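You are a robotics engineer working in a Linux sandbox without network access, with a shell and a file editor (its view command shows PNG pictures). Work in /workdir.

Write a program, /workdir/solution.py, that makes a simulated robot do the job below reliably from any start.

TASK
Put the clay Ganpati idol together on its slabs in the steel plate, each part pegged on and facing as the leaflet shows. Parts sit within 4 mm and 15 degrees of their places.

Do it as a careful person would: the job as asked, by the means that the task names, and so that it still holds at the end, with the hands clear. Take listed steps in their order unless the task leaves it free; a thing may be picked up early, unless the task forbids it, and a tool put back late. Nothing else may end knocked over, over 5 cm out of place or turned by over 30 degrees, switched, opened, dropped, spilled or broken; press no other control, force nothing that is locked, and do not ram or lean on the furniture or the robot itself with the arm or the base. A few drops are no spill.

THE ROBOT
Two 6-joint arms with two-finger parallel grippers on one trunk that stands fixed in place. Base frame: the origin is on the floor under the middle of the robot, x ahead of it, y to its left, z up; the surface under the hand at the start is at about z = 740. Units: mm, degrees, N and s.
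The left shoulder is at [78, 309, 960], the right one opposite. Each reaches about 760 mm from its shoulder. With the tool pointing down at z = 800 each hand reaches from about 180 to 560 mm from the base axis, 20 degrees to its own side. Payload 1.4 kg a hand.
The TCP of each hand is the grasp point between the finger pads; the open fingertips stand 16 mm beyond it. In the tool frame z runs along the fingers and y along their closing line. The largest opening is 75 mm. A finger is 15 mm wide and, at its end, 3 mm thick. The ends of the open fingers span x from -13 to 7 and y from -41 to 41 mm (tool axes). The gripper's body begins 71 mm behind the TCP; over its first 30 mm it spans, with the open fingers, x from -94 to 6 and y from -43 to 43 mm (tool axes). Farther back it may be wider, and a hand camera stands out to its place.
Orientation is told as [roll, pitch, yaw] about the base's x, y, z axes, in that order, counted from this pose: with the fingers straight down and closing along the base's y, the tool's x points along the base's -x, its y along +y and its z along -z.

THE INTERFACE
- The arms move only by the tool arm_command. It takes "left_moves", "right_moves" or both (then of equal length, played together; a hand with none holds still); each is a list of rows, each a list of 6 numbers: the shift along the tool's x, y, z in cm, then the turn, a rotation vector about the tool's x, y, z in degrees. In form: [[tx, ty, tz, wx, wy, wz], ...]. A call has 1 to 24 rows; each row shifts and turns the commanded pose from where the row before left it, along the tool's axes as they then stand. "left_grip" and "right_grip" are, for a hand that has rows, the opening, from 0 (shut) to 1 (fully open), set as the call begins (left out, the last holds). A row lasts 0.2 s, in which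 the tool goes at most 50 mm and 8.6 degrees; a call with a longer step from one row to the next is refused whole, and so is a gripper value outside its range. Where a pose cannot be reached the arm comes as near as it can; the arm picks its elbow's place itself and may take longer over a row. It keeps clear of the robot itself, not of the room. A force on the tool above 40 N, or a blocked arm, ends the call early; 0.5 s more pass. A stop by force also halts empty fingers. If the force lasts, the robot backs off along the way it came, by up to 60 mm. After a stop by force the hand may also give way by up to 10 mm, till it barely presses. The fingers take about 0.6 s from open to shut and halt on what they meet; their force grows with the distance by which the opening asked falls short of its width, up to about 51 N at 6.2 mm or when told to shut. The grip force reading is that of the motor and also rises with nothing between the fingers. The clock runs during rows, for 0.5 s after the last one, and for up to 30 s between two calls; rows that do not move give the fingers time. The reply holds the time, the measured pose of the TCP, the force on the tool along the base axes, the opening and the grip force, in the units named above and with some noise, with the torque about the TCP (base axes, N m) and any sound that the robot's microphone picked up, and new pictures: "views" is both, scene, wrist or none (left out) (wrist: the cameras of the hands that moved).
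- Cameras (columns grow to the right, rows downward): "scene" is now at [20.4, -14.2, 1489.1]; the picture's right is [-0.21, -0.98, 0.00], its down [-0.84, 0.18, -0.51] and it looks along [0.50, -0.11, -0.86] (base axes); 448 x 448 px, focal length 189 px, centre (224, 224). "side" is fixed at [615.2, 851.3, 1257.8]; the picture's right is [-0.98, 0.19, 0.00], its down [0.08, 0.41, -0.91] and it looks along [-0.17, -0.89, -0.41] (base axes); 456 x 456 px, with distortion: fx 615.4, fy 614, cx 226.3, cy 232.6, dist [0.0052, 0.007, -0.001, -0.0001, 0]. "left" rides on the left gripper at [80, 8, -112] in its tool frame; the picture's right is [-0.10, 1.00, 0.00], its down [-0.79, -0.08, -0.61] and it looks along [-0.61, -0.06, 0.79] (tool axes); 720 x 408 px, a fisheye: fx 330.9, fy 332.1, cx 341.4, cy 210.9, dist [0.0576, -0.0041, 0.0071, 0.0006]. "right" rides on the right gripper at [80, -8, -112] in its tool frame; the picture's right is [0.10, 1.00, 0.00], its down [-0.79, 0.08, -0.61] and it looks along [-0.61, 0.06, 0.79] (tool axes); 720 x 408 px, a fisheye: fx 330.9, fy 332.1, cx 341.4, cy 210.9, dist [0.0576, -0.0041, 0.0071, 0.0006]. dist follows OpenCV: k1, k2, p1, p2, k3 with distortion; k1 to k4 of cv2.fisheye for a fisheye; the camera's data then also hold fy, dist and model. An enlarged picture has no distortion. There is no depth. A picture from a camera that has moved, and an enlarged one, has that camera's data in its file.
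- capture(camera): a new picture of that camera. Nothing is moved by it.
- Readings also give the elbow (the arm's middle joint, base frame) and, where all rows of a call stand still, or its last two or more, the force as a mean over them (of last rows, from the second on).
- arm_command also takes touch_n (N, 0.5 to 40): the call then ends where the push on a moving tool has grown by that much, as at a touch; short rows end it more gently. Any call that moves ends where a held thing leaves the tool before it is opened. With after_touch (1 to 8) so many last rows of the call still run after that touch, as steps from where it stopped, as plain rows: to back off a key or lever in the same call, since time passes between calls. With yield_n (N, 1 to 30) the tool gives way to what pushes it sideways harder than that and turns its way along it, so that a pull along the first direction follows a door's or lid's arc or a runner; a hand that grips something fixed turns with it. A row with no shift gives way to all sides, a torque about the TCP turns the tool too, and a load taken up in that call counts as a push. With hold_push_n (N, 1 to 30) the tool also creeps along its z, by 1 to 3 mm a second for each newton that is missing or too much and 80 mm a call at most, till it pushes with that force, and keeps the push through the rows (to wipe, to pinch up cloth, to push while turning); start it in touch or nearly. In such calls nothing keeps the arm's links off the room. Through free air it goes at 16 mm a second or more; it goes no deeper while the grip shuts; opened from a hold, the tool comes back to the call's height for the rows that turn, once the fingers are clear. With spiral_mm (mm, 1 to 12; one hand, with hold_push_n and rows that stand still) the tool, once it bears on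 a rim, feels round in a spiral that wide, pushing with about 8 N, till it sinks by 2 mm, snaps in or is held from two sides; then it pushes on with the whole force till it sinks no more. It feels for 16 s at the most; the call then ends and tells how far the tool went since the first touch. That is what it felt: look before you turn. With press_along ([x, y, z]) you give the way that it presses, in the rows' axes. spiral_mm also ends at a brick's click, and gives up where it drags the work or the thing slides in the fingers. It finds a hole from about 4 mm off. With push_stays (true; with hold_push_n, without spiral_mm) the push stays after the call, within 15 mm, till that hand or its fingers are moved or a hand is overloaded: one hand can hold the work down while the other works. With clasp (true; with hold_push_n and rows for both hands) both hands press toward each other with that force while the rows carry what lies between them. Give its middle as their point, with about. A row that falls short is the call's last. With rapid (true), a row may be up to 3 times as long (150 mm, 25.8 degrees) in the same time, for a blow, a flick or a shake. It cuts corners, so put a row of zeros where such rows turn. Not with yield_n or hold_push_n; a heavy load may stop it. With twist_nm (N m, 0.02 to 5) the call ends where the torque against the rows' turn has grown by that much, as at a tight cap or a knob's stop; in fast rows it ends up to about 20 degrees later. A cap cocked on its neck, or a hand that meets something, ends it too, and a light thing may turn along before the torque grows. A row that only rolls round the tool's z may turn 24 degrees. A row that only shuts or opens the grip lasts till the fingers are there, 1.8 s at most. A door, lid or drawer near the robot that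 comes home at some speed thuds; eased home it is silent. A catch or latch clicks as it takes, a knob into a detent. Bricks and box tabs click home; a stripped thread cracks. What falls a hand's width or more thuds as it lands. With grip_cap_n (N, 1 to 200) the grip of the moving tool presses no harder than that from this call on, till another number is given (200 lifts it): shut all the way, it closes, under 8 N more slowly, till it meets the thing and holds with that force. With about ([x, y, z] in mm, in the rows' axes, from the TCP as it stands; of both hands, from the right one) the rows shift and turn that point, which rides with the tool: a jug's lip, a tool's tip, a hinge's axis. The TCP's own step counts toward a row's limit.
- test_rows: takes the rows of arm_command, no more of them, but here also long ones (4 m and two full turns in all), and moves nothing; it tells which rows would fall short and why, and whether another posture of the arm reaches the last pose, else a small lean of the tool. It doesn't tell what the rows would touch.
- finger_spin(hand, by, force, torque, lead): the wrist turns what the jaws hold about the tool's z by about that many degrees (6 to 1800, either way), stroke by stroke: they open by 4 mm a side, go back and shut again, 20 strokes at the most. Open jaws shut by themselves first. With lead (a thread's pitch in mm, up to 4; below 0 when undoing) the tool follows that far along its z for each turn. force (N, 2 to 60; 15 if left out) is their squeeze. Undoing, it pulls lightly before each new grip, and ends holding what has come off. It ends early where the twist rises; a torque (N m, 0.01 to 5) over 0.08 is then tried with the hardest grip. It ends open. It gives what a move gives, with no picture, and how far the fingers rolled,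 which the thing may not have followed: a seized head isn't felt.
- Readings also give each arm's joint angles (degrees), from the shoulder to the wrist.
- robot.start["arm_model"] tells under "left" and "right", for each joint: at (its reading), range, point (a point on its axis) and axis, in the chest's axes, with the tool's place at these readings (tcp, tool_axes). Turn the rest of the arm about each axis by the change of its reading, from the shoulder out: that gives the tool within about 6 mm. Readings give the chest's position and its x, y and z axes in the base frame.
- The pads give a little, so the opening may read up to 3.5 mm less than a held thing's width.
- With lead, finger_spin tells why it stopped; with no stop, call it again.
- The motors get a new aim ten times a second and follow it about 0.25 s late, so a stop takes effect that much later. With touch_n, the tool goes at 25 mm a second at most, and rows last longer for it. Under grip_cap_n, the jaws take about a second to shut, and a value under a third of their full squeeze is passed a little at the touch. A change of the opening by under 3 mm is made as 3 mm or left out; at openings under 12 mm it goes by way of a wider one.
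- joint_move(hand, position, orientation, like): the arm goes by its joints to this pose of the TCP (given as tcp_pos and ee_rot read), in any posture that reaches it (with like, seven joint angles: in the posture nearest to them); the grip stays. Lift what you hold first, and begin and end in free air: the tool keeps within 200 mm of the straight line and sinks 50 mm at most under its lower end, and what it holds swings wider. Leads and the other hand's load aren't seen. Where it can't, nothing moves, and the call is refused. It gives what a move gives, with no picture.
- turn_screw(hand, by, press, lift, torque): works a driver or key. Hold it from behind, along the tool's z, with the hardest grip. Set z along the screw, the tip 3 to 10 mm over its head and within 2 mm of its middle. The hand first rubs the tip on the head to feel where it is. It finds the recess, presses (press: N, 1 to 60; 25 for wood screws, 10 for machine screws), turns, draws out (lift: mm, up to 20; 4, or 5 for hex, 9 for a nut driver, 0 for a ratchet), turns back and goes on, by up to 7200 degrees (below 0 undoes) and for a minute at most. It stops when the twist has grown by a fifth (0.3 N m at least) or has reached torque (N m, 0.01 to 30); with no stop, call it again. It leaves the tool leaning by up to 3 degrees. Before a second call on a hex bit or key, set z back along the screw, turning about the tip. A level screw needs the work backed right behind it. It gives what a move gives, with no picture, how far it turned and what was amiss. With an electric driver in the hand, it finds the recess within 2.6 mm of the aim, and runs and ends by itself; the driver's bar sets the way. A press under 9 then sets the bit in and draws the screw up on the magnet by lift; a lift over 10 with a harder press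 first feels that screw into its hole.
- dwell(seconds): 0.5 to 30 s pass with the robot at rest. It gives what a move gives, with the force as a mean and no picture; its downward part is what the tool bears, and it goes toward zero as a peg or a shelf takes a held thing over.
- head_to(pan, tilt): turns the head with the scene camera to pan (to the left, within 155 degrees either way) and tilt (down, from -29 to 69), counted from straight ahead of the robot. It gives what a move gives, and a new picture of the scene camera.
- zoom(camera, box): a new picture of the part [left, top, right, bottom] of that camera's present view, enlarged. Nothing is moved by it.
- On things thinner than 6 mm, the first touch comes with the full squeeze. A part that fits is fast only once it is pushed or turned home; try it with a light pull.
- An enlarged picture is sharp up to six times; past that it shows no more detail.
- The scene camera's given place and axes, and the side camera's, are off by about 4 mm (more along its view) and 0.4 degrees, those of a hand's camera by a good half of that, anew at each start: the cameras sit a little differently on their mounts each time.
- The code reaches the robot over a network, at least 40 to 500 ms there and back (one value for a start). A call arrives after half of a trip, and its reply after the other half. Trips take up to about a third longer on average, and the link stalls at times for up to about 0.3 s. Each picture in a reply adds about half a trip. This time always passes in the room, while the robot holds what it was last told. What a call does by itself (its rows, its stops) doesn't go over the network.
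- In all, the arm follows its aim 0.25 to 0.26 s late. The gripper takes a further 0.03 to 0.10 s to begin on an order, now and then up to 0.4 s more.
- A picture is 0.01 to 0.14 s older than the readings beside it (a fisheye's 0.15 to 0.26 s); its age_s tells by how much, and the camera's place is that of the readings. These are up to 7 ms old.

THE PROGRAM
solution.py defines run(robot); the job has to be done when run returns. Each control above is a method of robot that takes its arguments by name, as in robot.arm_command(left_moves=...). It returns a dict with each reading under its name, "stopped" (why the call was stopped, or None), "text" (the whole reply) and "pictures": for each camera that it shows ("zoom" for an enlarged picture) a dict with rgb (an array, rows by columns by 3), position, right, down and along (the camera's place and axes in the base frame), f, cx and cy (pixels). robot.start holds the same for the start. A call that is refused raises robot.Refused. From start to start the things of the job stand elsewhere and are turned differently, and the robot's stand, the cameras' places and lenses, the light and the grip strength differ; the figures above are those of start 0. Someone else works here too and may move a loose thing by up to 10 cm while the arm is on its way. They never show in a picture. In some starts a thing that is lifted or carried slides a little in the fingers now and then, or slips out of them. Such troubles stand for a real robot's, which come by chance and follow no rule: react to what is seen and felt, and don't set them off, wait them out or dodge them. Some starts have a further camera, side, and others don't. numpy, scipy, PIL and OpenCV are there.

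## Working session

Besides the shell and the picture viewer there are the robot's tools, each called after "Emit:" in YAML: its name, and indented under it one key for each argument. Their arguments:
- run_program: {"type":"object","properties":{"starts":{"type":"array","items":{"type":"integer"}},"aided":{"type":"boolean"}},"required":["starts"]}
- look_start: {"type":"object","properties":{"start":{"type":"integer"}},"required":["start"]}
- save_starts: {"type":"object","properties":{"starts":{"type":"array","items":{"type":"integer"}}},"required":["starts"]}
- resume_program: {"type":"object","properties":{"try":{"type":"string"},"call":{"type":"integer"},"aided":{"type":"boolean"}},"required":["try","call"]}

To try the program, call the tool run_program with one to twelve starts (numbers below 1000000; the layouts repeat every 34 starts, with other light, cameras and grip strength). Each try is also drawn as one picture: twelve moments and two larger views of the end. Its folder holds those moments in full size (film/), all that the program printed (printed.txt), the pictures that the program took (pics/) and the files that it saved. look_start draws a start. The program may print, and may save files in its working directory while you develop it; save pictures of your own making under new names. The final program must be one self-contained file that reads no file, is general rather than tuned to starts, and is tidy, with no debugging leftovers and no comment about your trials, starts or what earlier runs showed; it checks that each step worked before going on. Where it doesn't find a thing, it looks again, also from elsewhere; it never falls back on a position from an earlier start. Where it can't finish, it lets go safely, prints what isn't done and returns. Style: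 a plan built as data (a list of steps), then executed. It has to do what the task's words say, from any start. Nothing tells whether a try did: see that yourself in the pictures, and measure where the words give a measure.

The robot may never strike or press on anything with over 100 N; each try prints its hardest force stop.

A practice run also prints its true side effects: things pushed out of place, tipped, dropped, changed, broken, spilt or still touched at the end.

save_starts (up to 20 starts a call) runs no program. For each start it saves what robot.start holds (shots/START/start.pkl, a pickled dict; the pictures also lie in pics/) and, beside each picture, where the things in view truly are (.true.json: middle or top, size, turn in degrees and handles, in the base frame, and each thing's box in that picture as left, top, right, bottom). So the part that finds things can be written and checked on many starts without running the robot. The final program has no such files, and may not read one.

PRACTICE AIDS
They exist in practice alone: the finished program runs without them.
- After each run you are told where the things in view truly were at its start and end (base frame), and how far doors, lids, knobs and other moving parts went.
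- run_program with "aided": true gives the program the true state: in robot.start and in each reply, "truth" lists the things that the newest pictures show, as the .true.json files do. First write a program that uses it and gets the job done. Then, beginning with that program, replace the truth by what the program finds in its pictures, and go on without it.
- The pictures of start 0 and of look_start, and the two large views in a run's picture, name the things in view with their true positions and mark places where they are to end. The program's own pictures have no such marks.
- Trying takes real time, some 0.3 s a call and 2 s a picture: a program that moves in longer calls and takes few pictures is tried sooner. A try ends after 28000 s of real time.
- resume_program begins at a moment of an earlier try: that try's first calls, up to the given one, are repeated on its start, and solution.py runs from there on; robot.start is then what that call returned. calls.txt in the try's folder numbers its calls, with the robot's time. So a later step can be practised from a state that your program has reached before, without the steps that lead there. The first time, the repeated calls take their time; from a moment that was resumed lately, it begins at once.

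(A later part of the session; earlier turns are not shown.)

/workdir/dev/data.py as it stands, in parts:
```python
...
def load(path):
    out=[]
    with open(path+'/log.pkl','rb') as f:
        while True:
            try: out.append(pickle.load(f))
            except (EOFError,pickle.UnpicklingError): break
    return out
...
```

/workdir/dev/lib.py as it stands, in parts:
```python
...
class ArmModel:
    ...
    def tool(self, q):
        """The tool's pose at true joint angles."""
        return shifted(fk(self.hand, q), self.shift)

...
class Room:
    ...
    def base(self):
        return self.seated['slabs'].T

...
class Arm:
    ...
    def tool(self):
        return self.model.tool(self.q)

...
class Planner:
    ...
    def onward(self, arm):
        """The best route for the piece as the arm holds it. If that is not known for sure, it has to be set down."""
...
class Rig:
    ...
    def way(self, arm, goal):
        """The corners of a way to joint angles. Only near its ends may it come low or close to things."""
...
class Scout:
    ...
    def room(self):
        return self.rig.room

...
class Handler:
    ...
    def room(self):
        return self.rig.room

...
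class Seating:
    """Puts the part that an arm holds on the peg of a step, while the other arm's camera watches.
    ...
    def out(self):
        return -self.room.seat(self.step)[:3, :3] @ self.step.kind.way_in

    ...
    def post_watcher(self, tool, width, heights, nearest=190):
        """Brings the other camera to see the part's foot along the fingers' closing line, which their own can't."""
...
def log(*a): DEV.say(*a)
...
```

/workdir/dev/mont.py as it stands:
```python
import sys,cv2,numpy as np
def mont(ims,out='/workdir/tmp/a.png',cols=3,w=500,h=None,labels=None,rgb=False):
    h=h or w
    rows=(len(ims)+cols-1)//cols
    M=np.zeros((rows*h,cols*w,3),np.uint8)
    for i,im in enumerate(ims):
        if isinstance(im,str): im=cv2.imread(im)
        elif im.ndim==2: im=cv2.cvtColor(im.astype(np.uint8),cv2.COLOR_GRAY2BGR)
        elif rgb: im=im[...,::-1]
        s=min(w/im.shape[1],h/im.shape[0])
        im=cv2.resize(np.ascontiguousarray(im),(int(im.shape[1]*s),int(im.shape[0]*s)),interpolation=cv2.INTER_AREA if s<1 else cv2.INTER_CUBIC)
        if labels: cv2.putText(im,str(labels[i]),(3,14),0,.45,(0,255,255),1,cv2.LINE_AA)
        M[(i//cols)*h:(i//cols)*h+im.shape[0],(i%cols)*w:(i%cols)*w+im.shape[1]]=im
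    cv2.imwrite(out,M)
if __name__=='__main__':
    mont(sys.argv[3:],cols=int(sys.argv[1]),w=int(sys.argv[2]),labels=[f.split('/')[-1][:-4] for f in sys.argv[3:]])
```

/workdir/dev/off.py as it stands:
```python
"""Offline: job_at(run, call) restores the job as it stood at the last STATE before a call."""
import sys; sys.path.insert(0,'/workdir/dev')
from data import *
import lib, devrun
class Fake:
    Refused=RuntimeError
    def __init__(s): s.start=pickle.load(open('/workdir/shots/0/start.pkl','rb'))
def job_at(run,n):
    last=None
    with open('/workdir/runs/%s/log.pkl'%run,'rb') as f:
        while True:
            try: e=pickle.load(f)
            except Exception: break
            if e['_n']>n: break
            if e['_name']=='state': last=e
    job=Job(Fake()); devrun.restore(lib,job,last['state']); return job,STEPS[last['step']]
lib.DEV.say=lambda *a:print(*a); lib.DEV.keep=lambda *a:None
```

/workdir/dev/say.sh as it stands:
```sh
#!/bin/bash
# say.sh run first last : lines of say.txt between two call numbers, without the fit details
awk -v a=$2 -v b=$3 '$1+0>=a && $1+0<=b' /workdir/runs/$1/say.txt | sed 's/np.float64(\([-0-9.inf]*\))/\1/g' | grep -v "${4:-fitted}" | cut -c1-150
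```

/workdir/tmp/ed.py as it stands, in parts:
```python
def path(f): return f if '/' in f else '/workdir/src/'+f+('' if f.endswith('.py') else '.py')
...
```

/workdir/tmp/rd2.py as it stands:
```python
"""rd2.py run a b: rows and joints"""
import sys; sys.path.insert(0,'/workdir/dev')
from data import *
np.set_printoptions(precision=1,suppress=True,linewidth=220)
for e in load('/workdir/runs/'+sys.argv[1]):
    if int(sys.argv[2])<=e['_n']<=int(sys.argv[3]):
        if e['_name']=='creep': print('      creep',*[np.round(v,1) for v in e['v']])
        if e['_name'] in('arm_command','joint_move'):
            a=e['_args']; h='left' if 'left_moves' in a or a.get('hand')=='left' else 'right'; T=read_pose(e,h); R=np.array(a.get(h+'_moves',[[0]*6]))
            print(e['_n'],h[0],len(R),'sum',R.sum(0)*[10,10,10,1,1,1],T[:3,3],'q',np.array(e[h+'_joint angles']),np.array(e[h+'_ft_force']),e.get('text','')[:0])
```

View /workdir/tmp/a.png

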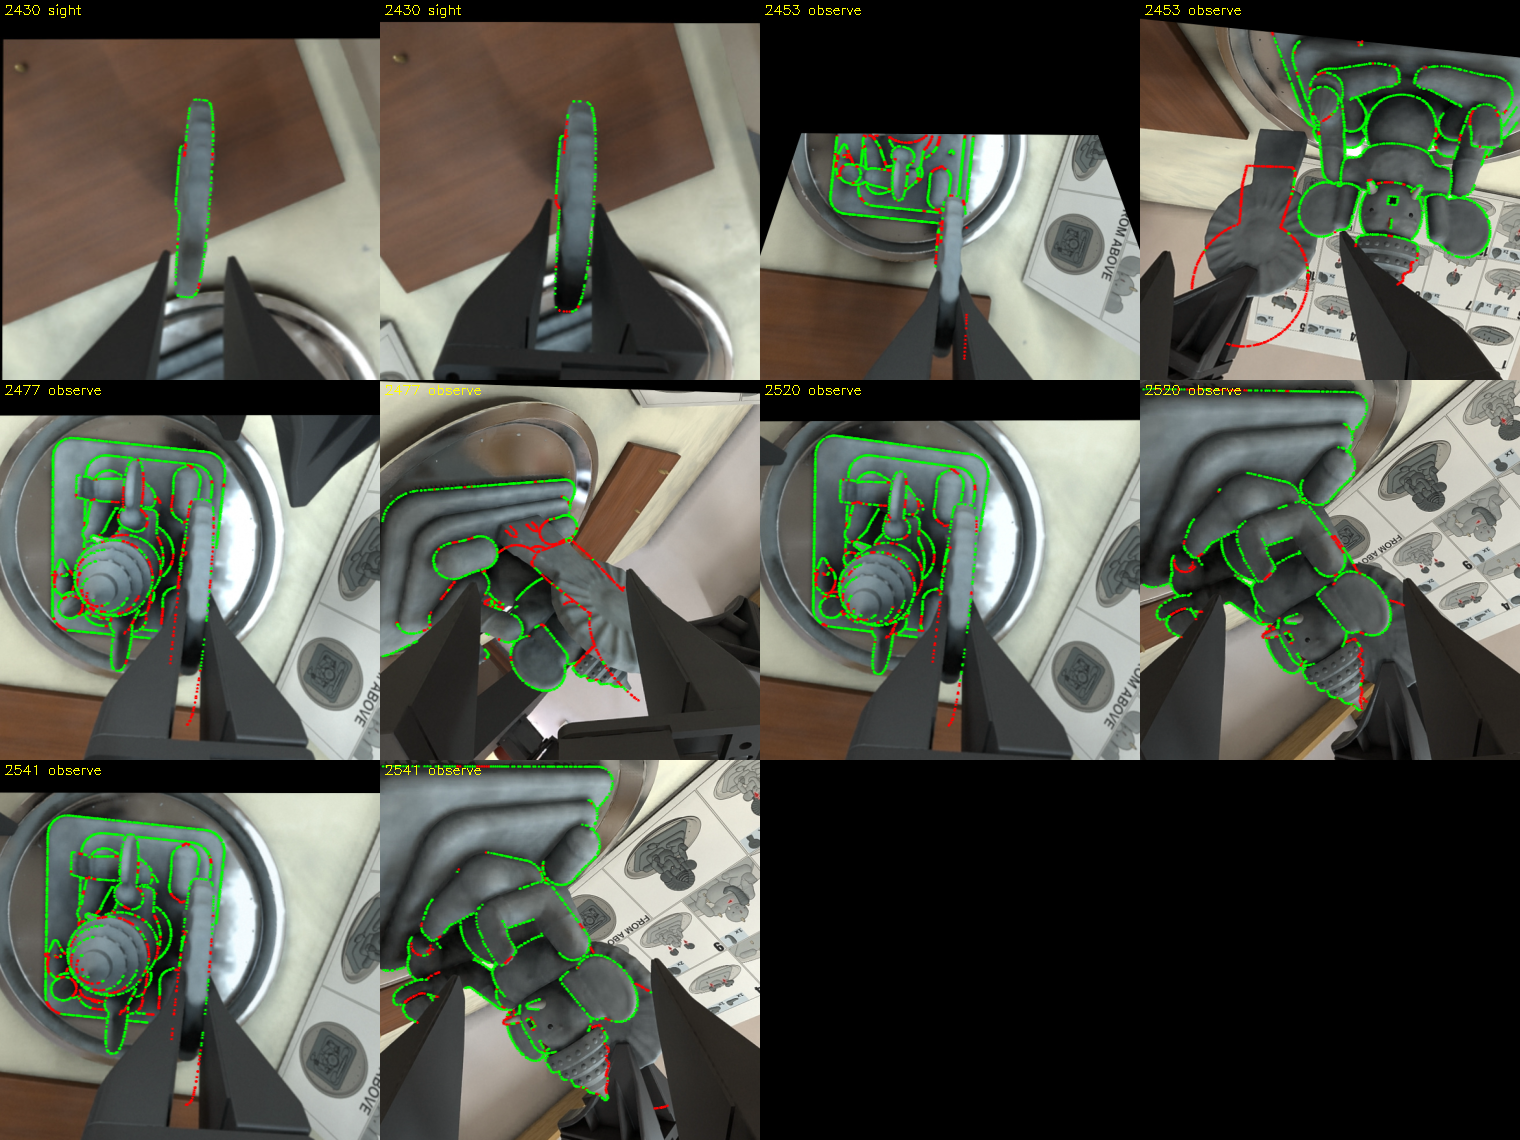

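```bash
cd /workdir && cat src/46_fit.py; sed -n 60,125p src/49_recognise.py
```

```text
# ======================================================================== fitting solids to pictures

class Play:
    """An unknown small motion in a chain of poses: turns (degrees) and shifts (mm), each with its spread."""

    def __init__(self, turns, shifts):
        self.spread = np.r_[np.broadcast_to(turns, 3), np.broadcast_to(shifts, 3)] + 1e-3
        self.x = np.zeros(6)


def loosely(T, pivot, turns, shifts):
    """The chain of a pose that has play about a point."""
    return pose(p=pivot), Play(turns, shifts), shifted(T, -np.asarray(pivot))


def resolve(chain):
    """The pose at a chain's end, and its plays with their frames."""
    T, plays = np.eye(4), []
    for link in chain:
        if isinstance(link, Play):
            plays.append((link, T @ pose(p=link.x[3:])))
            link = nudge(link.x)
        T = T @ link
    return T, plays


def end_of(chain):
    return resolve(chain)[0]


class Shot:
    """A picture, the chain that moves its camera, things to fit (name: solid, chain) and bodies that only hide them."""

    def __init__(self, view, camera, things, blockers=()):
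        self.maps, self.picture = view.maps, view
        self.camera, self.things, self.blockers = camera or (view.T,), things, [*blockers, *view.hidden_by]
        self.rims, self.matches = {}, {}

    @property
    def view(self):
        return self.picture.at(end_of(self.camera))

    def trace(self, spacing):
        """Finds the things' outlines that should show, in their own axes."""
        view, self.rims = self.view, {}
        bodies = {name: Body(solid, end_of(chain)) for name, (solid, chain) in self.things.items()}
        for name, body in bodies.items():
            if view.shows(view.project(body.centre), -1.3 * body.solid.radius * view.scale(body.centre)):
                points, normals = body.rim(view.eye, [*bodies.values(), *self.blockers], spacing, view)
                if len(points) > 3:
                    self.rims[name] = apply(inv(body.T), points), normals @ body.T[:3, :3]

    def traced(self, name):
        """A thing's outline as it stands now: points, normals, their pixels, and the normals in pixels."""
        view, T = self.view, end_of(self.things[name][1])
        points, normals = apply(T, self.rims[name][0]), self.rims[name][1] @ T[:3, :3].T
        uv = view.project(points)
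        return points, normals, uv, view.project(points + normals) - uv


def fit(shots, reaches=(3, 2, 1.3, 0.9), spacing=1.2):
    """Moves all plays till the outlines lie on the pictures' edges, which are sought within each reach in turn.

    Each outline may also swell a little, so that the look of a thing's size says little about its distance."""
    chains = [chain for shot in shots for chain in (shot.camera, *(chain for _, chain in shot.things.values()))]
    plays = list(dict.fromkeys(link for chain in chains for link in chain if isinstance(link, Play)))
    columns = {play: slice(6 * k, 6 * k + 6) for k, play in enumerate(plays)}
    outlines = [(shot, name) for shot in shots for name in shot.things]
    swelling = {outline: 6 * len(plays) + k for k, outline in enumerate(outlines)}
    stiffness = np.r_[np.concatenate([play.spread for play in plays]), np.full(len(outlines), 0.2)] ** -2
    for k, reach in enumerate(reaches):
        slopes, misses, weights = [np.zeros((0, len(stiffness)))], [[]], [[]]
        for shot in shots:
            if k % 2 == 0:
                shot.trace(spacing)
            shot.matches = {}
            for name in shot.rims:
                points, normals, uv, across = shot.traced(name)
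                miss, strength = nearest_edges(shot.picture, uv, across, reach)
                slope = np.zeros((len(points), len(stiffness)))
                slope[:, swelling[shot, name]] = 1
                for sign, chain in ((1, shot.things[name][1]), (-1, shot.camera)):
                    for play, F in resolve(chain)[1]:
                        lever = np.radians(np.cross(points - F[:3, 3], normals))
                        slope[:, columns[play]] += sign * np.c_[lever @ F[:3, :3], normals @ F[:3, :3]]
                agrees = np.minimum(2 * strength, 1) * np.exp(-(miss / 0.9) ** 4)
                shot.matches[name] = spacing * np.array([agrees.sum(), len(points)])
                slopes.append(slope)
                misses.append(miss)
                weights.append(strength * spacing / (1 + spacing * strength.sum() / 250))
        J, miss, weight = map(np.concatenate, (slopes, misses, weights))
        x, step = np.concatenate([*(play.x for play in plays), np.zeros(len(outlines))]), np.zeros(len(stiffness))
        for scale in np.array([0.8, 0.5, 0.35]) * reach:
            weighted = J.T * (weight / 4 / (scale ** 2 + (miss - J @ step) ** 2))
            step = np.linalg.solve(weighted @ J + np.diag(stiffness), weighted @ miss - stiffness * x)
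        for play in plays:
            play.x = play.x + step[columns[play]]


def agreement(shots, name):
    """The share of a thing's outline that the pictures bear out, and the length of outline that they should show."""
    found, length = sum((shot.matches.get(name, 0) for shot in shots), np.zeros(2))
    return found / max(length, 1), length


def slide(shots, play, reach):
    """Tries shifts of a play up to reach (mm along each axis) and keeps the one that suits the pictures best."""
    fine = max(np.max(reach) / 6, 1.0)
    shifts = np.stack(np.meshgrid(*(fine * np.arange(-n, n + 1) for n in np.rint(np.broadcast_to(reach, 3) / fine))), -1)
    shifts = shifts.reshape(-1, 3)
    worth = -3 * norm(shifts / np.maximum(reach, 1)) ** 2
    for shot in shots:
        shot.trace(3.0)
        blurred = None
        for name in shot.rims:
            moved = [F for link, F in resolve(shot.things[name][1])[1] if link is play]
            seen_from = [F for link, F in resolve(shot.camera)[1] if link is play]
            if len(moved) != len(seen_from):
                points, _, _, across = shot.traced(name)
                if blurred is None:
                    blur = 0.55 * fine * norm(across).mean()
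                    blurred = np.sqrt(cv2.GaussianBlur(shot.picture.edges, (0, 0), blur) * np.hypot(1, blur / 1.5))
                by = shifts @ (moved[0] if moved else -seen_from[0])[:3, :3].T
                worth += 3 * np.einsum('ijk,jk->i', sample(blurred, shot.view.project(points + by[:, None])),
                                       facings(across))
    play.x[3:] += shifts[worth.argmax()]


# ======================================================================== searching a picture for a solid

CELLS = 13


@functools.cache
def silhouettes(solid):
    """A solid seen from all sides: its axes in the camera's, and its outline's points, normals, length and area."""
    sides = np.arange(190) + 0.5
    axes, points, normals, lengths, areas = [], [], [], [], []
    spacing = solid.radius / 16
    for way in bearing(137.508 * sides, np.degrees(np.arcsin(2 * sides / len(sides) - 1))):
        R = frame(way, Z)
        rim, facing = solid.rim(solid.centre - 500 * way, spacing)
        rim = (rim - solid.centre) @ R
        rim = rim[:, :2] * 500 / (500 + rim[:, 2:])
        chosen = np.linspace(0, len(rim) - 1, 40).astype(int)
        axes.append(R.T)
        points.append(rim[chosen])
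        normals.append((facing[chosen] @ R)[:, :2])
        lengths.append(len(rim) * spacing)
        areas.append(len(np.unique(np.rint(solid.points @ R[:, :2] / 1.2) @ [1, 1009])) * 1.44)
    rolls = rot(Z, np.arange(0, 360, 15))
    flat = np.swapaxes(rolls[:, None, :2, :2], -1, -2)
    return ((rolls[:, None] @ axes).reshape(-1, 3, 3), np.float32(points @ flat).reshape(-1, 40, 2),
            np.float32(normals @ flat).reshape(-1, 40, 2), np.tile(lengths, len(rolls)), np.tile(areas, len(rolls)))


def likenesses(solid, view, scale, region, areas):
    """How well the solid's outlines of an area within two bounds suit a region: worth, axes and best pixel of each."""
    axes, points, normals, lengths, area = silhouettes(solid)
    wanted = (area > areas[0]) & (area < areas[1])
    if not wanted.any():
        return np.zeros(0), axes[:0], np.zeros((0, 2))
    cell, side = solid.radius / CELLS, 2 * CELLS + 3
    size = tuple(np.rint(np.array(region.shape[::-1]) / scale / cell).astype(int))
    near = cv2.dilate(np.uint8(region), None, iterations=int(2 * scale) + 1)
    edges = cv2.resize(view.edges * near[..., None], size, interpolation=cv2.INTER_AREA)
    edges = np.sqrt(np.minimum(cv2.GaussianBlur(edges, (0, 0), 0.7) * cell * scale * 0.8, 1))
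    inside = cv2.resize(np.float32(region), size, interpolation=cv2.INTER_AREA)
    fill = cv2.GaussianBlur(inside, (0, 0), CELLS / 2, borderType=cv2.BORDER_CONSTANT)
    rows, columns = np.nonzero(fill > 0.72 * fill.max())
    windows = np.lib.stride_tricks.sliding_window_view(np.pad(edges, [(CELLS + 1,) * 2] * 2 + [(0, 0)]), (side,) * 2, (0, 1))
    u, v = np.moveaxis(np.rint(points[wanted] / cell).astype(int) + CELLS + 1, -1, 0)
    channel = np.where(normals[wanted] > 0, [0, 1], [2, 3])
    probes = sparse.csr_matrix((abs(normals[wanted]).ravel(), (channel * side ** 2 + (v * side + u)[..., None]).ravel(),
                                80 * np.arange(len(u) + 1)), (len(u), 4 * side ** 2))
    answers = probes @ np.ascontiguousarray(windows[rows, columns].reshape(len(rows), -1).T) / 40
    best = answers.argmax(1)
    return ((answers.max(1) - 0.3) * lengths[wanted], view.T[:3, :3] @ axes[wanted],
            (np.c_[columns[best], rows[best]] + 0.5) * region.shape[::-1] / size)
        chain = loosely(piece.T, piece.centre, (1.5, 1.5, 15) if upright else 15, (6, 6, 1.5 if alone else 3))
        shots = [Shot(view, () if alone else loosely(view.T, piece.centre, 0, 0.8), {piece: (piece.solid, chain)}, known)
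                 for view in views]
        fit(shots, np.maximum(piece.radius / np.array([9, 13, 20, 40]), [2.5, 2, 1.3, 1]), max(1.2, piece.radius / 28))
        share, length = agreement(shots, piece)
        result = Piece(piece.kind, end_of(chain), share, (share - 1) * length)
        for shot, gain in zip(shots, gains):
            scale = shot.picture.scale(pieces[0].centre)
            result.worth += gain[silhouette(result, shot.view)].sum() / scale ** 2 / 12
            if piece in shot.rims:
                outline = grown(marked(shot.view, shot.traced(piece)[2]), max(1.1, piece.radius / 28) * scale)
                result.worth += norm(shot.view.edges[outline]).sum() / scale / 2
        result.worth -= len(views) * (piece.kind is not TRUNK) * min(angle(result.T[:3, 2], Z) / 3, 14)
        results.append(result)
    return sorted(results, key=lambda piece: -piece.worth)


def recognise(view, wanted, known, boards, possible):
    """Finds loose parts of the wanted kinds in a picture, apart from known bodies, where possible(piece) holds."""
    wanted, known, found = list(wanted), list(known), []
    for whole, least in ((True, 0.72), (False, 0.6), (False, 0.45)):
        options = []
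        for blob in blobs(grown(grown(unexplained(view, known) > 0.5, -2), 2), 60) if wanted else ():
            uv = pixels_of(blob)
            centre = view.on_level((uv.min(0) + uv.max(0)) / 2, BOARD + 10)
            size = norm(uv.max(0) - uv.min(0)) / 2 / view.scale(centre)
            if 7 < size < 240 and possible(centre):
                close = view.facing(centre, size + 25, 1.6)
                region = close.repaint(view, np.uint8(blob)) > 0
                likely = tested(suggestions(close, region, dict.fromkeys(wanted), boards, whole), [close], known)
                options.append([piece for piece in likely if piece.worth > 0.75 * likely[0].worth or not whole])
        while options := [rest for option in options if (rest := [piece for piece in option if piece.kind in wanted])]:
            best = options.pop(int(np.argmax([option[0].share for option in options])))[0]
            if best.share > least and best.worth > 0:
                wanted.remove(best.kind)
                known.append(front_kept(best, X - Z / 4))
                found.append(best)
    return found


def close_ups(piece, views):
    return [view.facing(piece.centre, 1.15 * piece.radius + 22, np.clip(90 / piece.radius, 1.4, 2.6)) for view in views]


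def identify(piece, views, known, boards):
    """The piece as close pictures from several sides show it, whichever way it was thought to lie."""
    centre, views, pieces = piece.centre, close_ups(piece, views), [piece]
    for view in views:
        near = np.zeros(view.clay.shape, np.uint8)
        cv2.circle(near, np.int32(view.c), int((piece.radius + 10) * view.scale(centre)), 1, -1)
        region = (unexplained(view, known) > 0.5) & (near > 0)
        if region.sum() > 100:
            pieces += suggestions(view, region, [piece.kind], boards, False)
    best = tested(pieces, views, known)[0]
    count = 1 if piece.kind.alike > 1 else 2 if best.share > 0.87 else 10
    axes = [R @ rot(Z, 360 * k / count) for R in (best.T[:3, :3], frame(Z, best.T[:3, 0])) for k in range(count)]
    pieces = [Piece(best.kind, pose(R, best.centre - R @ best.solid.centre)) for R in axes]
    return front_kept(tested(pieces, views, known)[0], piece.T[:3, 1])


def front_kept(piece, back):
    """The outlines of the halo and the belly don't tell their fronts; this takes their backs to point a given way."""
    if piece.kind in (HALO, BELLY):
        turns = piece.T @ pose(rot(Z, np.arange(0, 360, 180 if piece.kind is HALO else 1)))
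        piece.T = turns[(turns[:, :3, 1] @ back).argmax()]
    return piece
```

```bash
cd /workdir && bash dev/say.sh 022_start105 380 396 "xxx"; bash dev/say.sh 022_start105 1570 1612 "xxx"; bash dev/say.sh 022_start120 1535 1630 "xxx"
```

```text
388 t579 load 1 0.88 [ 5.7 -3.6  6. ] [2.2 3.4 6.6] 44.3
388 t579 TROUBLE left bolster it has slid in the fingers
390 t582 STATE left bolster cpu 62
390 t582 onward [(0.7, 'seat')]
394 t585 load 1 0.96 [0.2 3.6 0.7] [-6.6 -4.2 -3.6] 44.3
394 t585 TROUBLE left bolster it has slid in the fingers
396 t587 STATE left bolster cpu 63
396 t587 onward [(0.6, 'seat')]
1575 t2379 load 1 0.96 [2.2 2.3 0.5] [-0.1 -0.7 -0.5] 43.1
1575 t2379 STATE head cpu 223
1575 t2379 onward [(0.5, 'seat')]
1584 t2392 load 14 0.68 [-2.9 -5.3  0.4] [-0.6 -0.5 -0.4] 43.1
1584 t2392 TROUBLE head it has slid in the fingers
1586 t2398 STATE head cpu 223
1586 t2398 onward [(0.5, 'seat')]
1591 t2402 load 1 0.78 [ 2.4  3.4 -0.6] [0.7 0.1 0.1] 43.1
1591 t2402 TROUBLE head it has slid in the fingers
1593 t2407 STATE head cpu 223
1593 t2407 onward [(0.5, 'seat')]
1600 t2413 load 1 0.79 [-2.5 -3.  -0.6] [-0.5  0.2  0.2] 43.1
1600 t2413 TROUBLE head it has slid in the fingers
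1602 t2415 STATE head cpu 224
1602 t2415 onward [(0.5, 'seat')]
1609 t2423 load 1 0.76 [-0.1 -0.1  0.1] [ 0.1 -0.3 -0.1] 43.1
1537 t2240 sighted 0.92 [-1.4 -1.1 -0.1] [ 0.2 -0.  -0.1]
1545 t2249 sighted 0.86 [-0.4 -2.   0. ] [ 0.  -0.  -0.2]
1553 t2264 TROUBLE head the fingers met something on their way
1555 t2266 STATE head cpu 255
1567 t2279 seen head True 0.93 [ 0.4  1.8 -0.7]
1567 t2279 direct []
1567 t2279 detours left 36 [(39.6, 'rest'), (10.3, 'rest'), (9.1, 'rest'), (19.3, 'pass')]
1567 t2279 detours right 0 []
1567 t2279 PICK head left 47 24
1574 t2298 sighted 0.9 [0.4 1.  0.7] [ 0.  -0.3  0.3]
1582 t2308 sighted 0.92 [-0.5 -0.5  0.2] [-0.  -0.1  0.2]
1591 t2325 TROUBLE head the fingers met something on their way
1593 t2326 STATE head cpu 270
1604 t2338 seen head True 0.91 [ 1.   1.  -0.1]
1604 t2338 direct []
1604 t2338 detours left 32 [(42.0, 'rest'), (12.6, 'rest'), (11.5, 'rest'), (21.0, 'pass')]
1604 t2338 detours right 0 []
1604 t2338 PICK head left 45 36
1613 t2363 sighted 0.93 [-0.6 -0.5  0. ] [-0.4 -0.1 -0.3]
1620 t2371 sighted 0.91 [-0.2 -0.9 -0. ] [-0.3 -0.2 -0.1]
```

```bash
cd /workdir && python dev/show.py 022_start120 c 1545 1553; python dev/show.py 022_start120 c 1582 1591; python tmp/rd2.py 022_start120 1545 1552 | cut -c1-200; grep -n "met something" runs/022*/say.txt; python dev/show.py 022_start120 1545 1582 1620
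```

```text
1545 18.5 2.994961782598159 0.0 [-1.2  0.   0.2]
1546 12.7 3.242884679172671 -0.8 [0.5 0.8 0.4]
1547 13.7 4.073095158155722 5.2 [ 3.4 -0.5 -0.5]
1548 14.0 3.286728963633398e-14 0.0 [-2.7  1.2  0.3]
1549 8.9 3.4818342939677454 -1.6 [ 0.4 -0.7 -0.3]
1550 6.6 2.5801762511411575 -0.4 [-1.  -0.1 -0.2]
1551 4.7 3.269515304267853 1.2 [-0.7 -0.5  0. ]
1552 -1.1 3.1341650411680884 -1.1 [-0.5 -0.1 -0.3]
1582 16.7 1.4304289413623443 0.0 [-0.8  0.1 -0.3]
1583 11.0 5.434780880852814 -0.7 [-3.4  1.2 -0.5]
1584 11.8 4.958256134516084 5.2 [-1.5  0.3  0.6]
1585 14.0 3.1531115736861523e-14 0.0 [ 0.  -0.1  0.9]
1586 7.4 2.144946767620159 -3.1 [-2.8  0.6 -0.6]
1587 7.1 1.1338571927357544 0.1 [ 0.5  0.2 -0.3]
1588 1.4 2.022252129910268 -2.1 [-2.4  1.   0.2]
1589 0.8 2.2585749963993416 -1.2 [1.4 0.5 0.3]
1590 -1.7 1.6096874925512592 -3.0 [-0.6  0.1 -0.5]
      creep 18.5 3.0 0.0 [-1.2  0.   0.2]
1546 l 4 sum [ 1.9  2.5  2.8 -0.  -0.2  0.3] [616.7 170.9 784. ] q [  1.8  69.1   0.   51.3  48.8  63.7 108.7] [0.5 0.8 0.4] 
      creep 12.7 3.2 -0.8 [0.5 0.8 0.4]
1547 l 4 sum [-0.3 -2.4  3.2  0.3  0.1  0. ] [621.7 170.7 786. ] q [  1.9  69.4   0.   50.1  48.6  63.9 108.7] [ 3.4 -0.5 -0.5] 
      creep 13.7 4.1 5.2 [ 3.4 -0.5 -0.5]
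1548 l 7 sum [ 6.2 -0.5 -6.5  0.5  0.3  0.8] [619.2 168.8 784.5] q [  2.1  69.3   0.   50.8  48.4  63.9 108.8] [-2.7  1.2  0.3] 
      creep 14.0 0.0 0.0 [-2.7  1.2  0.3]
1549 l 5 sum [ 0.2  2.8 -5.1 -0.3  0.   0.1] [615.6 169.6 789.2] q [  2.   67.9   0.   52.4  48.5  63.9 108.4] [ 0.4 -0.7 -0.3] 
      creep 8.9 3.5 -1.6 [ 0.4 -0.7 -0.3]
1550 l 4 sum [-2.6 -0.7  0.9 -0.2 -0.2 -0.2] [616.5 170.7 791.5] q [  1.9  67.9   0.   51.8  49.   63.9 108.3] [-1.  -0.1 -0.2] 
      creep 6.6 2.6 -0.4 [-1.  -0.1 -0.2]
1551 l 6 sum [ 2.  -1.4 -6.1  0.3  0.3  0.2] [616.4 171.1 793.5] q [  1.8  67.7   0.   51.8  49.4  63.9 108.3] [-0.7 -0.5  0. ] 
      creep 4.7 3.3 1.2 [-0.7 -0.5  0. ]
1552 l 6 sum [ 1.7 -2.3 -7.   0.5 -0.   0.2] [617.8 173.  799.4] q [  1.7  67.2   0.   51.5  49.9  63.9 108.2] [-0.5 -0.1 -0.3] 
      creep -1.1 3.1 -1.1 [-0.5 -0.1 -0.3]
runs/022_start108/say.txt:256:1297 t2010 TROUBLE trunk the fingers met something on their way
runs/022_start112/say.txt:330:1652 t2284 TROUBLE modak the fingers met something on their way
runs/022_start120/say.txt:311:1553 t2264 TROUBLE head the fingers met something on their way
runs/022_start120/say.txt:320:1591 t2325 TROUBLE head the fingers met something on their way
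```

View /workdir/tmp/a.png

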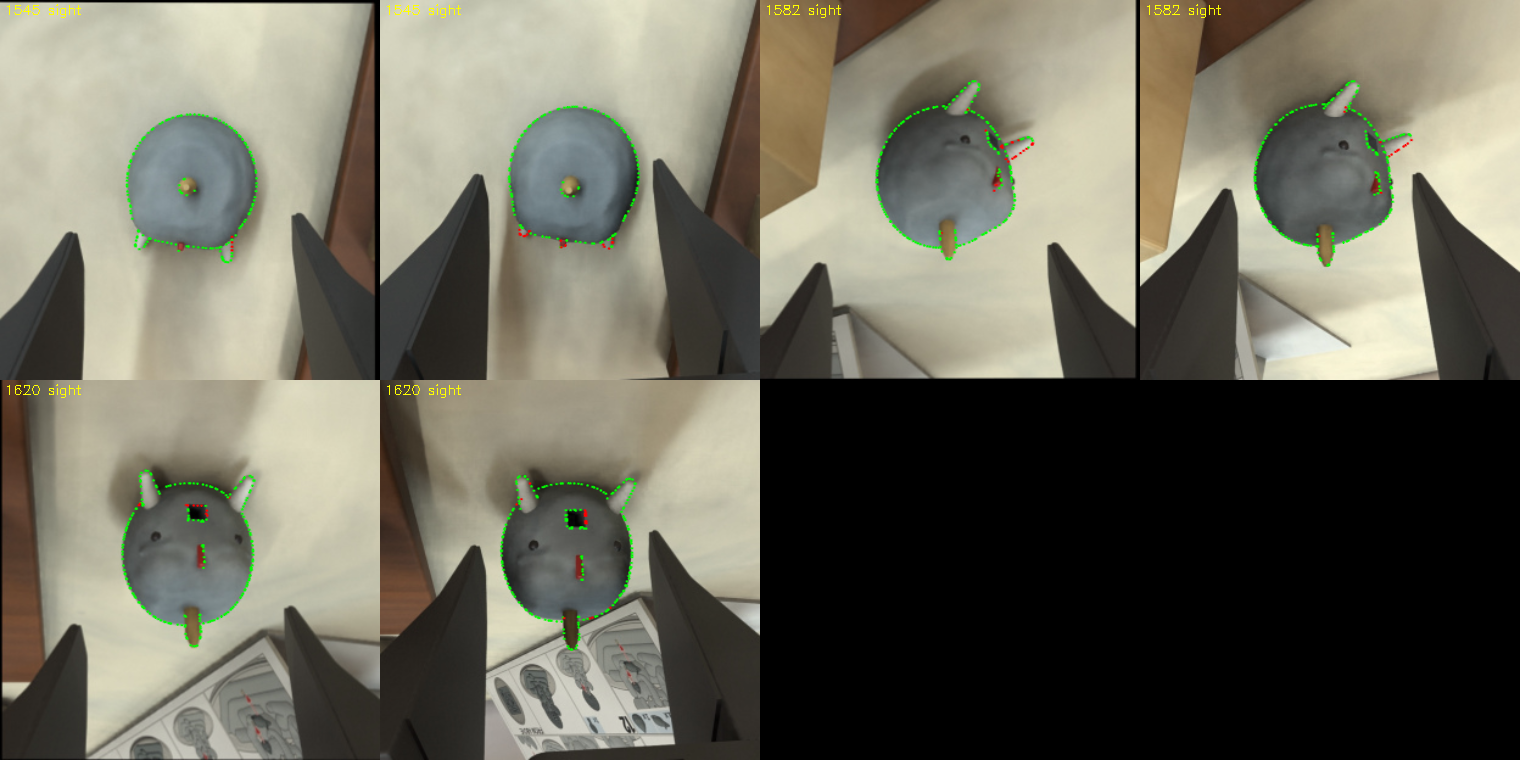

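```bash
cd /workdir && cat tmp/q3.py; cat > tmp/q4.py <<'E'
import sys,glob; sys.path.insert(0,'/workdir/dev')
from data import *
for f in sorted(glob.glob('/workdir/runs/022_start*')):
    st=None; out={}
    with open(f+'/log.pkl','rb') as h:
        while True:
            try: e=pickle.load(h)
            except Exception: break
            if e['_name']=='state': st=e['step']; ld=[a['load'] is not None for a in e['state']['arms']]
            if st and e['_name']=='arm_command':
                for k,hd in enumerate(('left','right')):
                    if hd+'_moves' in e['_args']:
                        q=e[hd+'_joint angles'][3]
                        if q<42: key=(st,'L' if ld[k] else 'e',hd[0]); out[key]=min(out.get(key,99),q)
    print(f[-3:],' '.join('%s/%s%s:%.0f'%(*k,v) for k,v in out.items()))
E
python tmp/q4.py
```

```text
import sys,glob; sys.path.insert(0,'/workdir/dev')
from data import *
np.set_printoptions(precision=1,suppress=True,linewidth=220)
for f in sorted(glob.glob('/workdir/runs/02[02]_start*/log.pkl')):
    run=f.split('/')[3]; seq=[]; last=None
    for e in load('/workdir/runs/'+run):
        if e['_name']=='arm_command':
            a=e['_args']; h='left' if 'left_moves' in a else 'right'; last=(e['_n'],e[h+'_joint angles'][3])
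        if e['_name']=='creep' and last and last[1]<31: seq.append((last[0],last[1],round(float(e['v'][1]),1)))
    if seq:
        groups=[[seq[0]]]
        for s in seq[1:]:
            if s[0]-groups[-1][-1][0]>8: groups.append([])
            groups[-1].append(s)
        for g in groups: print(run,g[0][0],' '.join('%.0f/%.1f'%s[1:] for s in g[:16]))
102 belly/el:40 belly/er:36 mouse/er:41 head/el:31 head/Ll:34 left ear/er:30 left ear/el:35 crown/er:32 crown/Lr:42 halo/Ll:40
103 right bolster/Ll:39 left bolster/el:36 head/Ll:34 trunk/el:33 right ear/Lr:40 left ear/Lr:38 crown/er:29
105 head/el:33 trunk/el:38 right ear/er:39 right ear/Lr:32 left ear/er:41 crown/er:33 crown/Lr:41 halo/Lr:38
108 left bolster/el:42 belly/el:36 left leg/el:36 head/er:31 trunk/el:38 crown/Ll:41 halo/er:40 halo/Lr:38
110 left leg/el:29 head/Ll:35 trunk/el:34 trunk/Ll:42 left ear/Lr:41 halo/er:32
112 right bolster/er:41 right bolster/Lr:32 trunk/el:36 halo/el:38
113 left bolster/el:39 mouse/Lr:41 trunk/el:29 crown/er:39 halo/er:34 halo/Lr:36
116 right bolster/Lr:35 mouse/Lr:41 trunk/el:30 trunk/er:33 crown/er:39 halo/Lr:37
117 right bolster/Ll:39 left bolster/Lr:40 belly/Ll:22 right leg/Lr:40 left leg/er:34 chest/el:37 head/el:27 trunk/el:36 trunk/Ll:36 left ear/er:30 left ear/Lr:39 halo/er:25
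120 right leg/el:33 head/el:36
```

```bash
cd /workdir && grep -n "TROUBLE\|END" runs/022_start108/say.txt | cut -c1-140; n=$(grep "cannot get there" runs/022_start108/say.txt | head -1 | cut -d' ' -f1); bash dev/say.sh 022_start108 $((n-50)) $((n+30))
```

```text
73:471 t708 TROUBLE right leg the right arm finds no way
256:1297 t2010 TROUBLE trunk the fingers met something on their way
332:1629 t2561 TROUBLE left ear the fingers did not close on it as they should
346:1682 t2654 TROUBLE left ear the right camera cannot get there
350:1688 t2660 TROUBLE left ear the right camera cannot get there
354:1695 t2667 TROUBLE left ear the right camera cannot get there
358:1701 t2672 TROUBLE left ear the right camera cannot get there
362:1707 t2678 TROUBLE left ear the right camera cannot get there
445:2086 t3291 TROUBLE left ear the right camera cannot get there
449:2092 t3297 TROUBLE left ear the right camera cannot get there
453:2098 t3302 TROUBLE left ear the right camera cannot get there
457:2104 t3308 TROUBLE left ear the right camera cannot get there
461:2110 t3313 TROUBLE left ear the right camera cannot get there
465:2116 t3318 TROUBLE left ear the right camera cannot get there
472:2176 t3407 END cpu 397
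1641 t2576 seen ear True 0.99 [ 10.7 -15.4  -0.7]
1641 t2576 direct [(13.5, 'left')]
1641 t2576 detours left 21 [(42.7, 'rest'), (16.2, 'pass')]
1641 t2576 detours right 0 []
1641 t2576 PICK ear left 43 17
1649 t2602 sighted 0.99 [ 0.  -0.1  0.1] [ 0.1 -0.  -0. ]
1656 t2611 sighted 0.99 [-0.2  1.5 -0.3] [-0.1  0.1  0. ]
1664 t2626 gripped 42.9 41.0 16.2 [3.3 0.2 4.2]
1670 t2636 load 1 0.99 [ 0.8 -0.9 -1. ] [ 0.2  0.3 -2. ] 41.0
1670 t2636 STATE left ear cpu 302
1670 t2636 onward [(4.9, 'seat')]
1682 t2654 load 1 0.98 [-0.1  0.1 -1.1] [-0.6 -0.5 -0.2] 41.0
1682 t2654 TROUBLE left ear the right camera cannot get there
1684 t2658 STATE left ear cpu 303
1684 t2658 onward [(5.0, 'seat')]
1688 t2660 load 1 1.0 [ 0.2 -0.1  0.2] [ 0.4 -0.3  0.3] 41.0
1688 t2660 TROUBLE left ear the right camera cannot get there
1690 t2663 STATE left ear cpu 304
1690 t2663 onward [(5.0, 'seat')]
1695 t2667 load 1 0.95 [ 0.   0.2 -0.7] [-0.4  0.5 -0.3] 41.0
1695 t2667 TROUBLE left ear the right camera cannot get there
1697 t2670 STATE left ear cpu 305
1697 t2670 onward [(4.9, 'seat')]
1701 t2672 load 1 0.99 [ 0. -0. -0.] [0.2 0.8 0.2] 41.0
1701 t2672 TROUBLE left ear the right camera cannot get there
1703 t2675 STATE left ear cpu 305
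1703 t2675 onward [(4.8, 'seat')]
1707 t2678 load 1 0.99 [ 0.1  0.1 -0.1] [-0.1  0.  -0.1] 41.0
1707 t2678 TROUBLE left ear the right camera cannot get there
1709 t2681 STATE crown cpu 306
1709 t2681 onward [(36.1, 'rest'), (18.0, 'rest')]
```

```bash
cd /workdir && cat > tmp/w1.py <<'E'
import sys,time; sys.path.insert(0,'/workdir/dev')
from off import *
np.set_printoptions(precision=1,suppress=True,linewidth=200)
job,st=job_at('022_start108',1686); room=job.room; A=job.rig.arms; rig=job.rig
arm=job.holder; r=job.planner.onward(arm); print(r.action,r.tool, arm.q, arm.other.q, arm.tool[:3,3], room.base[:3,3])
S=Seating(job.handler,st,arm,r.tool,True)
def visit(a,P):
    print(len(P))
    for q in P[:8]:
        t=time.process_time(); w=rig.way(a,q); print(q,a.model.tool(q)[:3,3],w is not None and len(w),'%.1f'%(time.process_time()-t))
rig.visit=visit
t=time.process_time(); S.post_watcher(S.tool(),7,(5,17)); print(time.process_time()-t)
E
python tmp/w1.py; bash dev/say.sh 022_start108 455 480
```

```text
onward [(np.float64(5.0), 'seat')]
seat [[  -0.1    0.     1.   428.7]
 [   0.7    0.7    0.1 -187.3]
 [  -0.7    0.7   -0.1  862.9]
 [   0.     0.     0.     1. ]] [-66.9  68.9  53.7 -14.1  70.7  29.4] [-99.8 -10.1 105.1  74.5  -0.1  -0.4] [ 431.7 -186.5  907.6] [ 431.3 -140.1  740. ]
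0
0.2149161579999994
455 t682 seen right_leg False 0.97 [-0.6 -0.3 -7.7]
455 t682 direct [(5.2, 'right')]
455 t682 PICK right_leg right 63 15
465 t706 sighted 0.97 [-1.6  0.9  3.6] [0.7 0.3 0.4]
471 t708 TROUBLE right leg the right arm finds no way
473 t711 STATE right leg cpu 78
```

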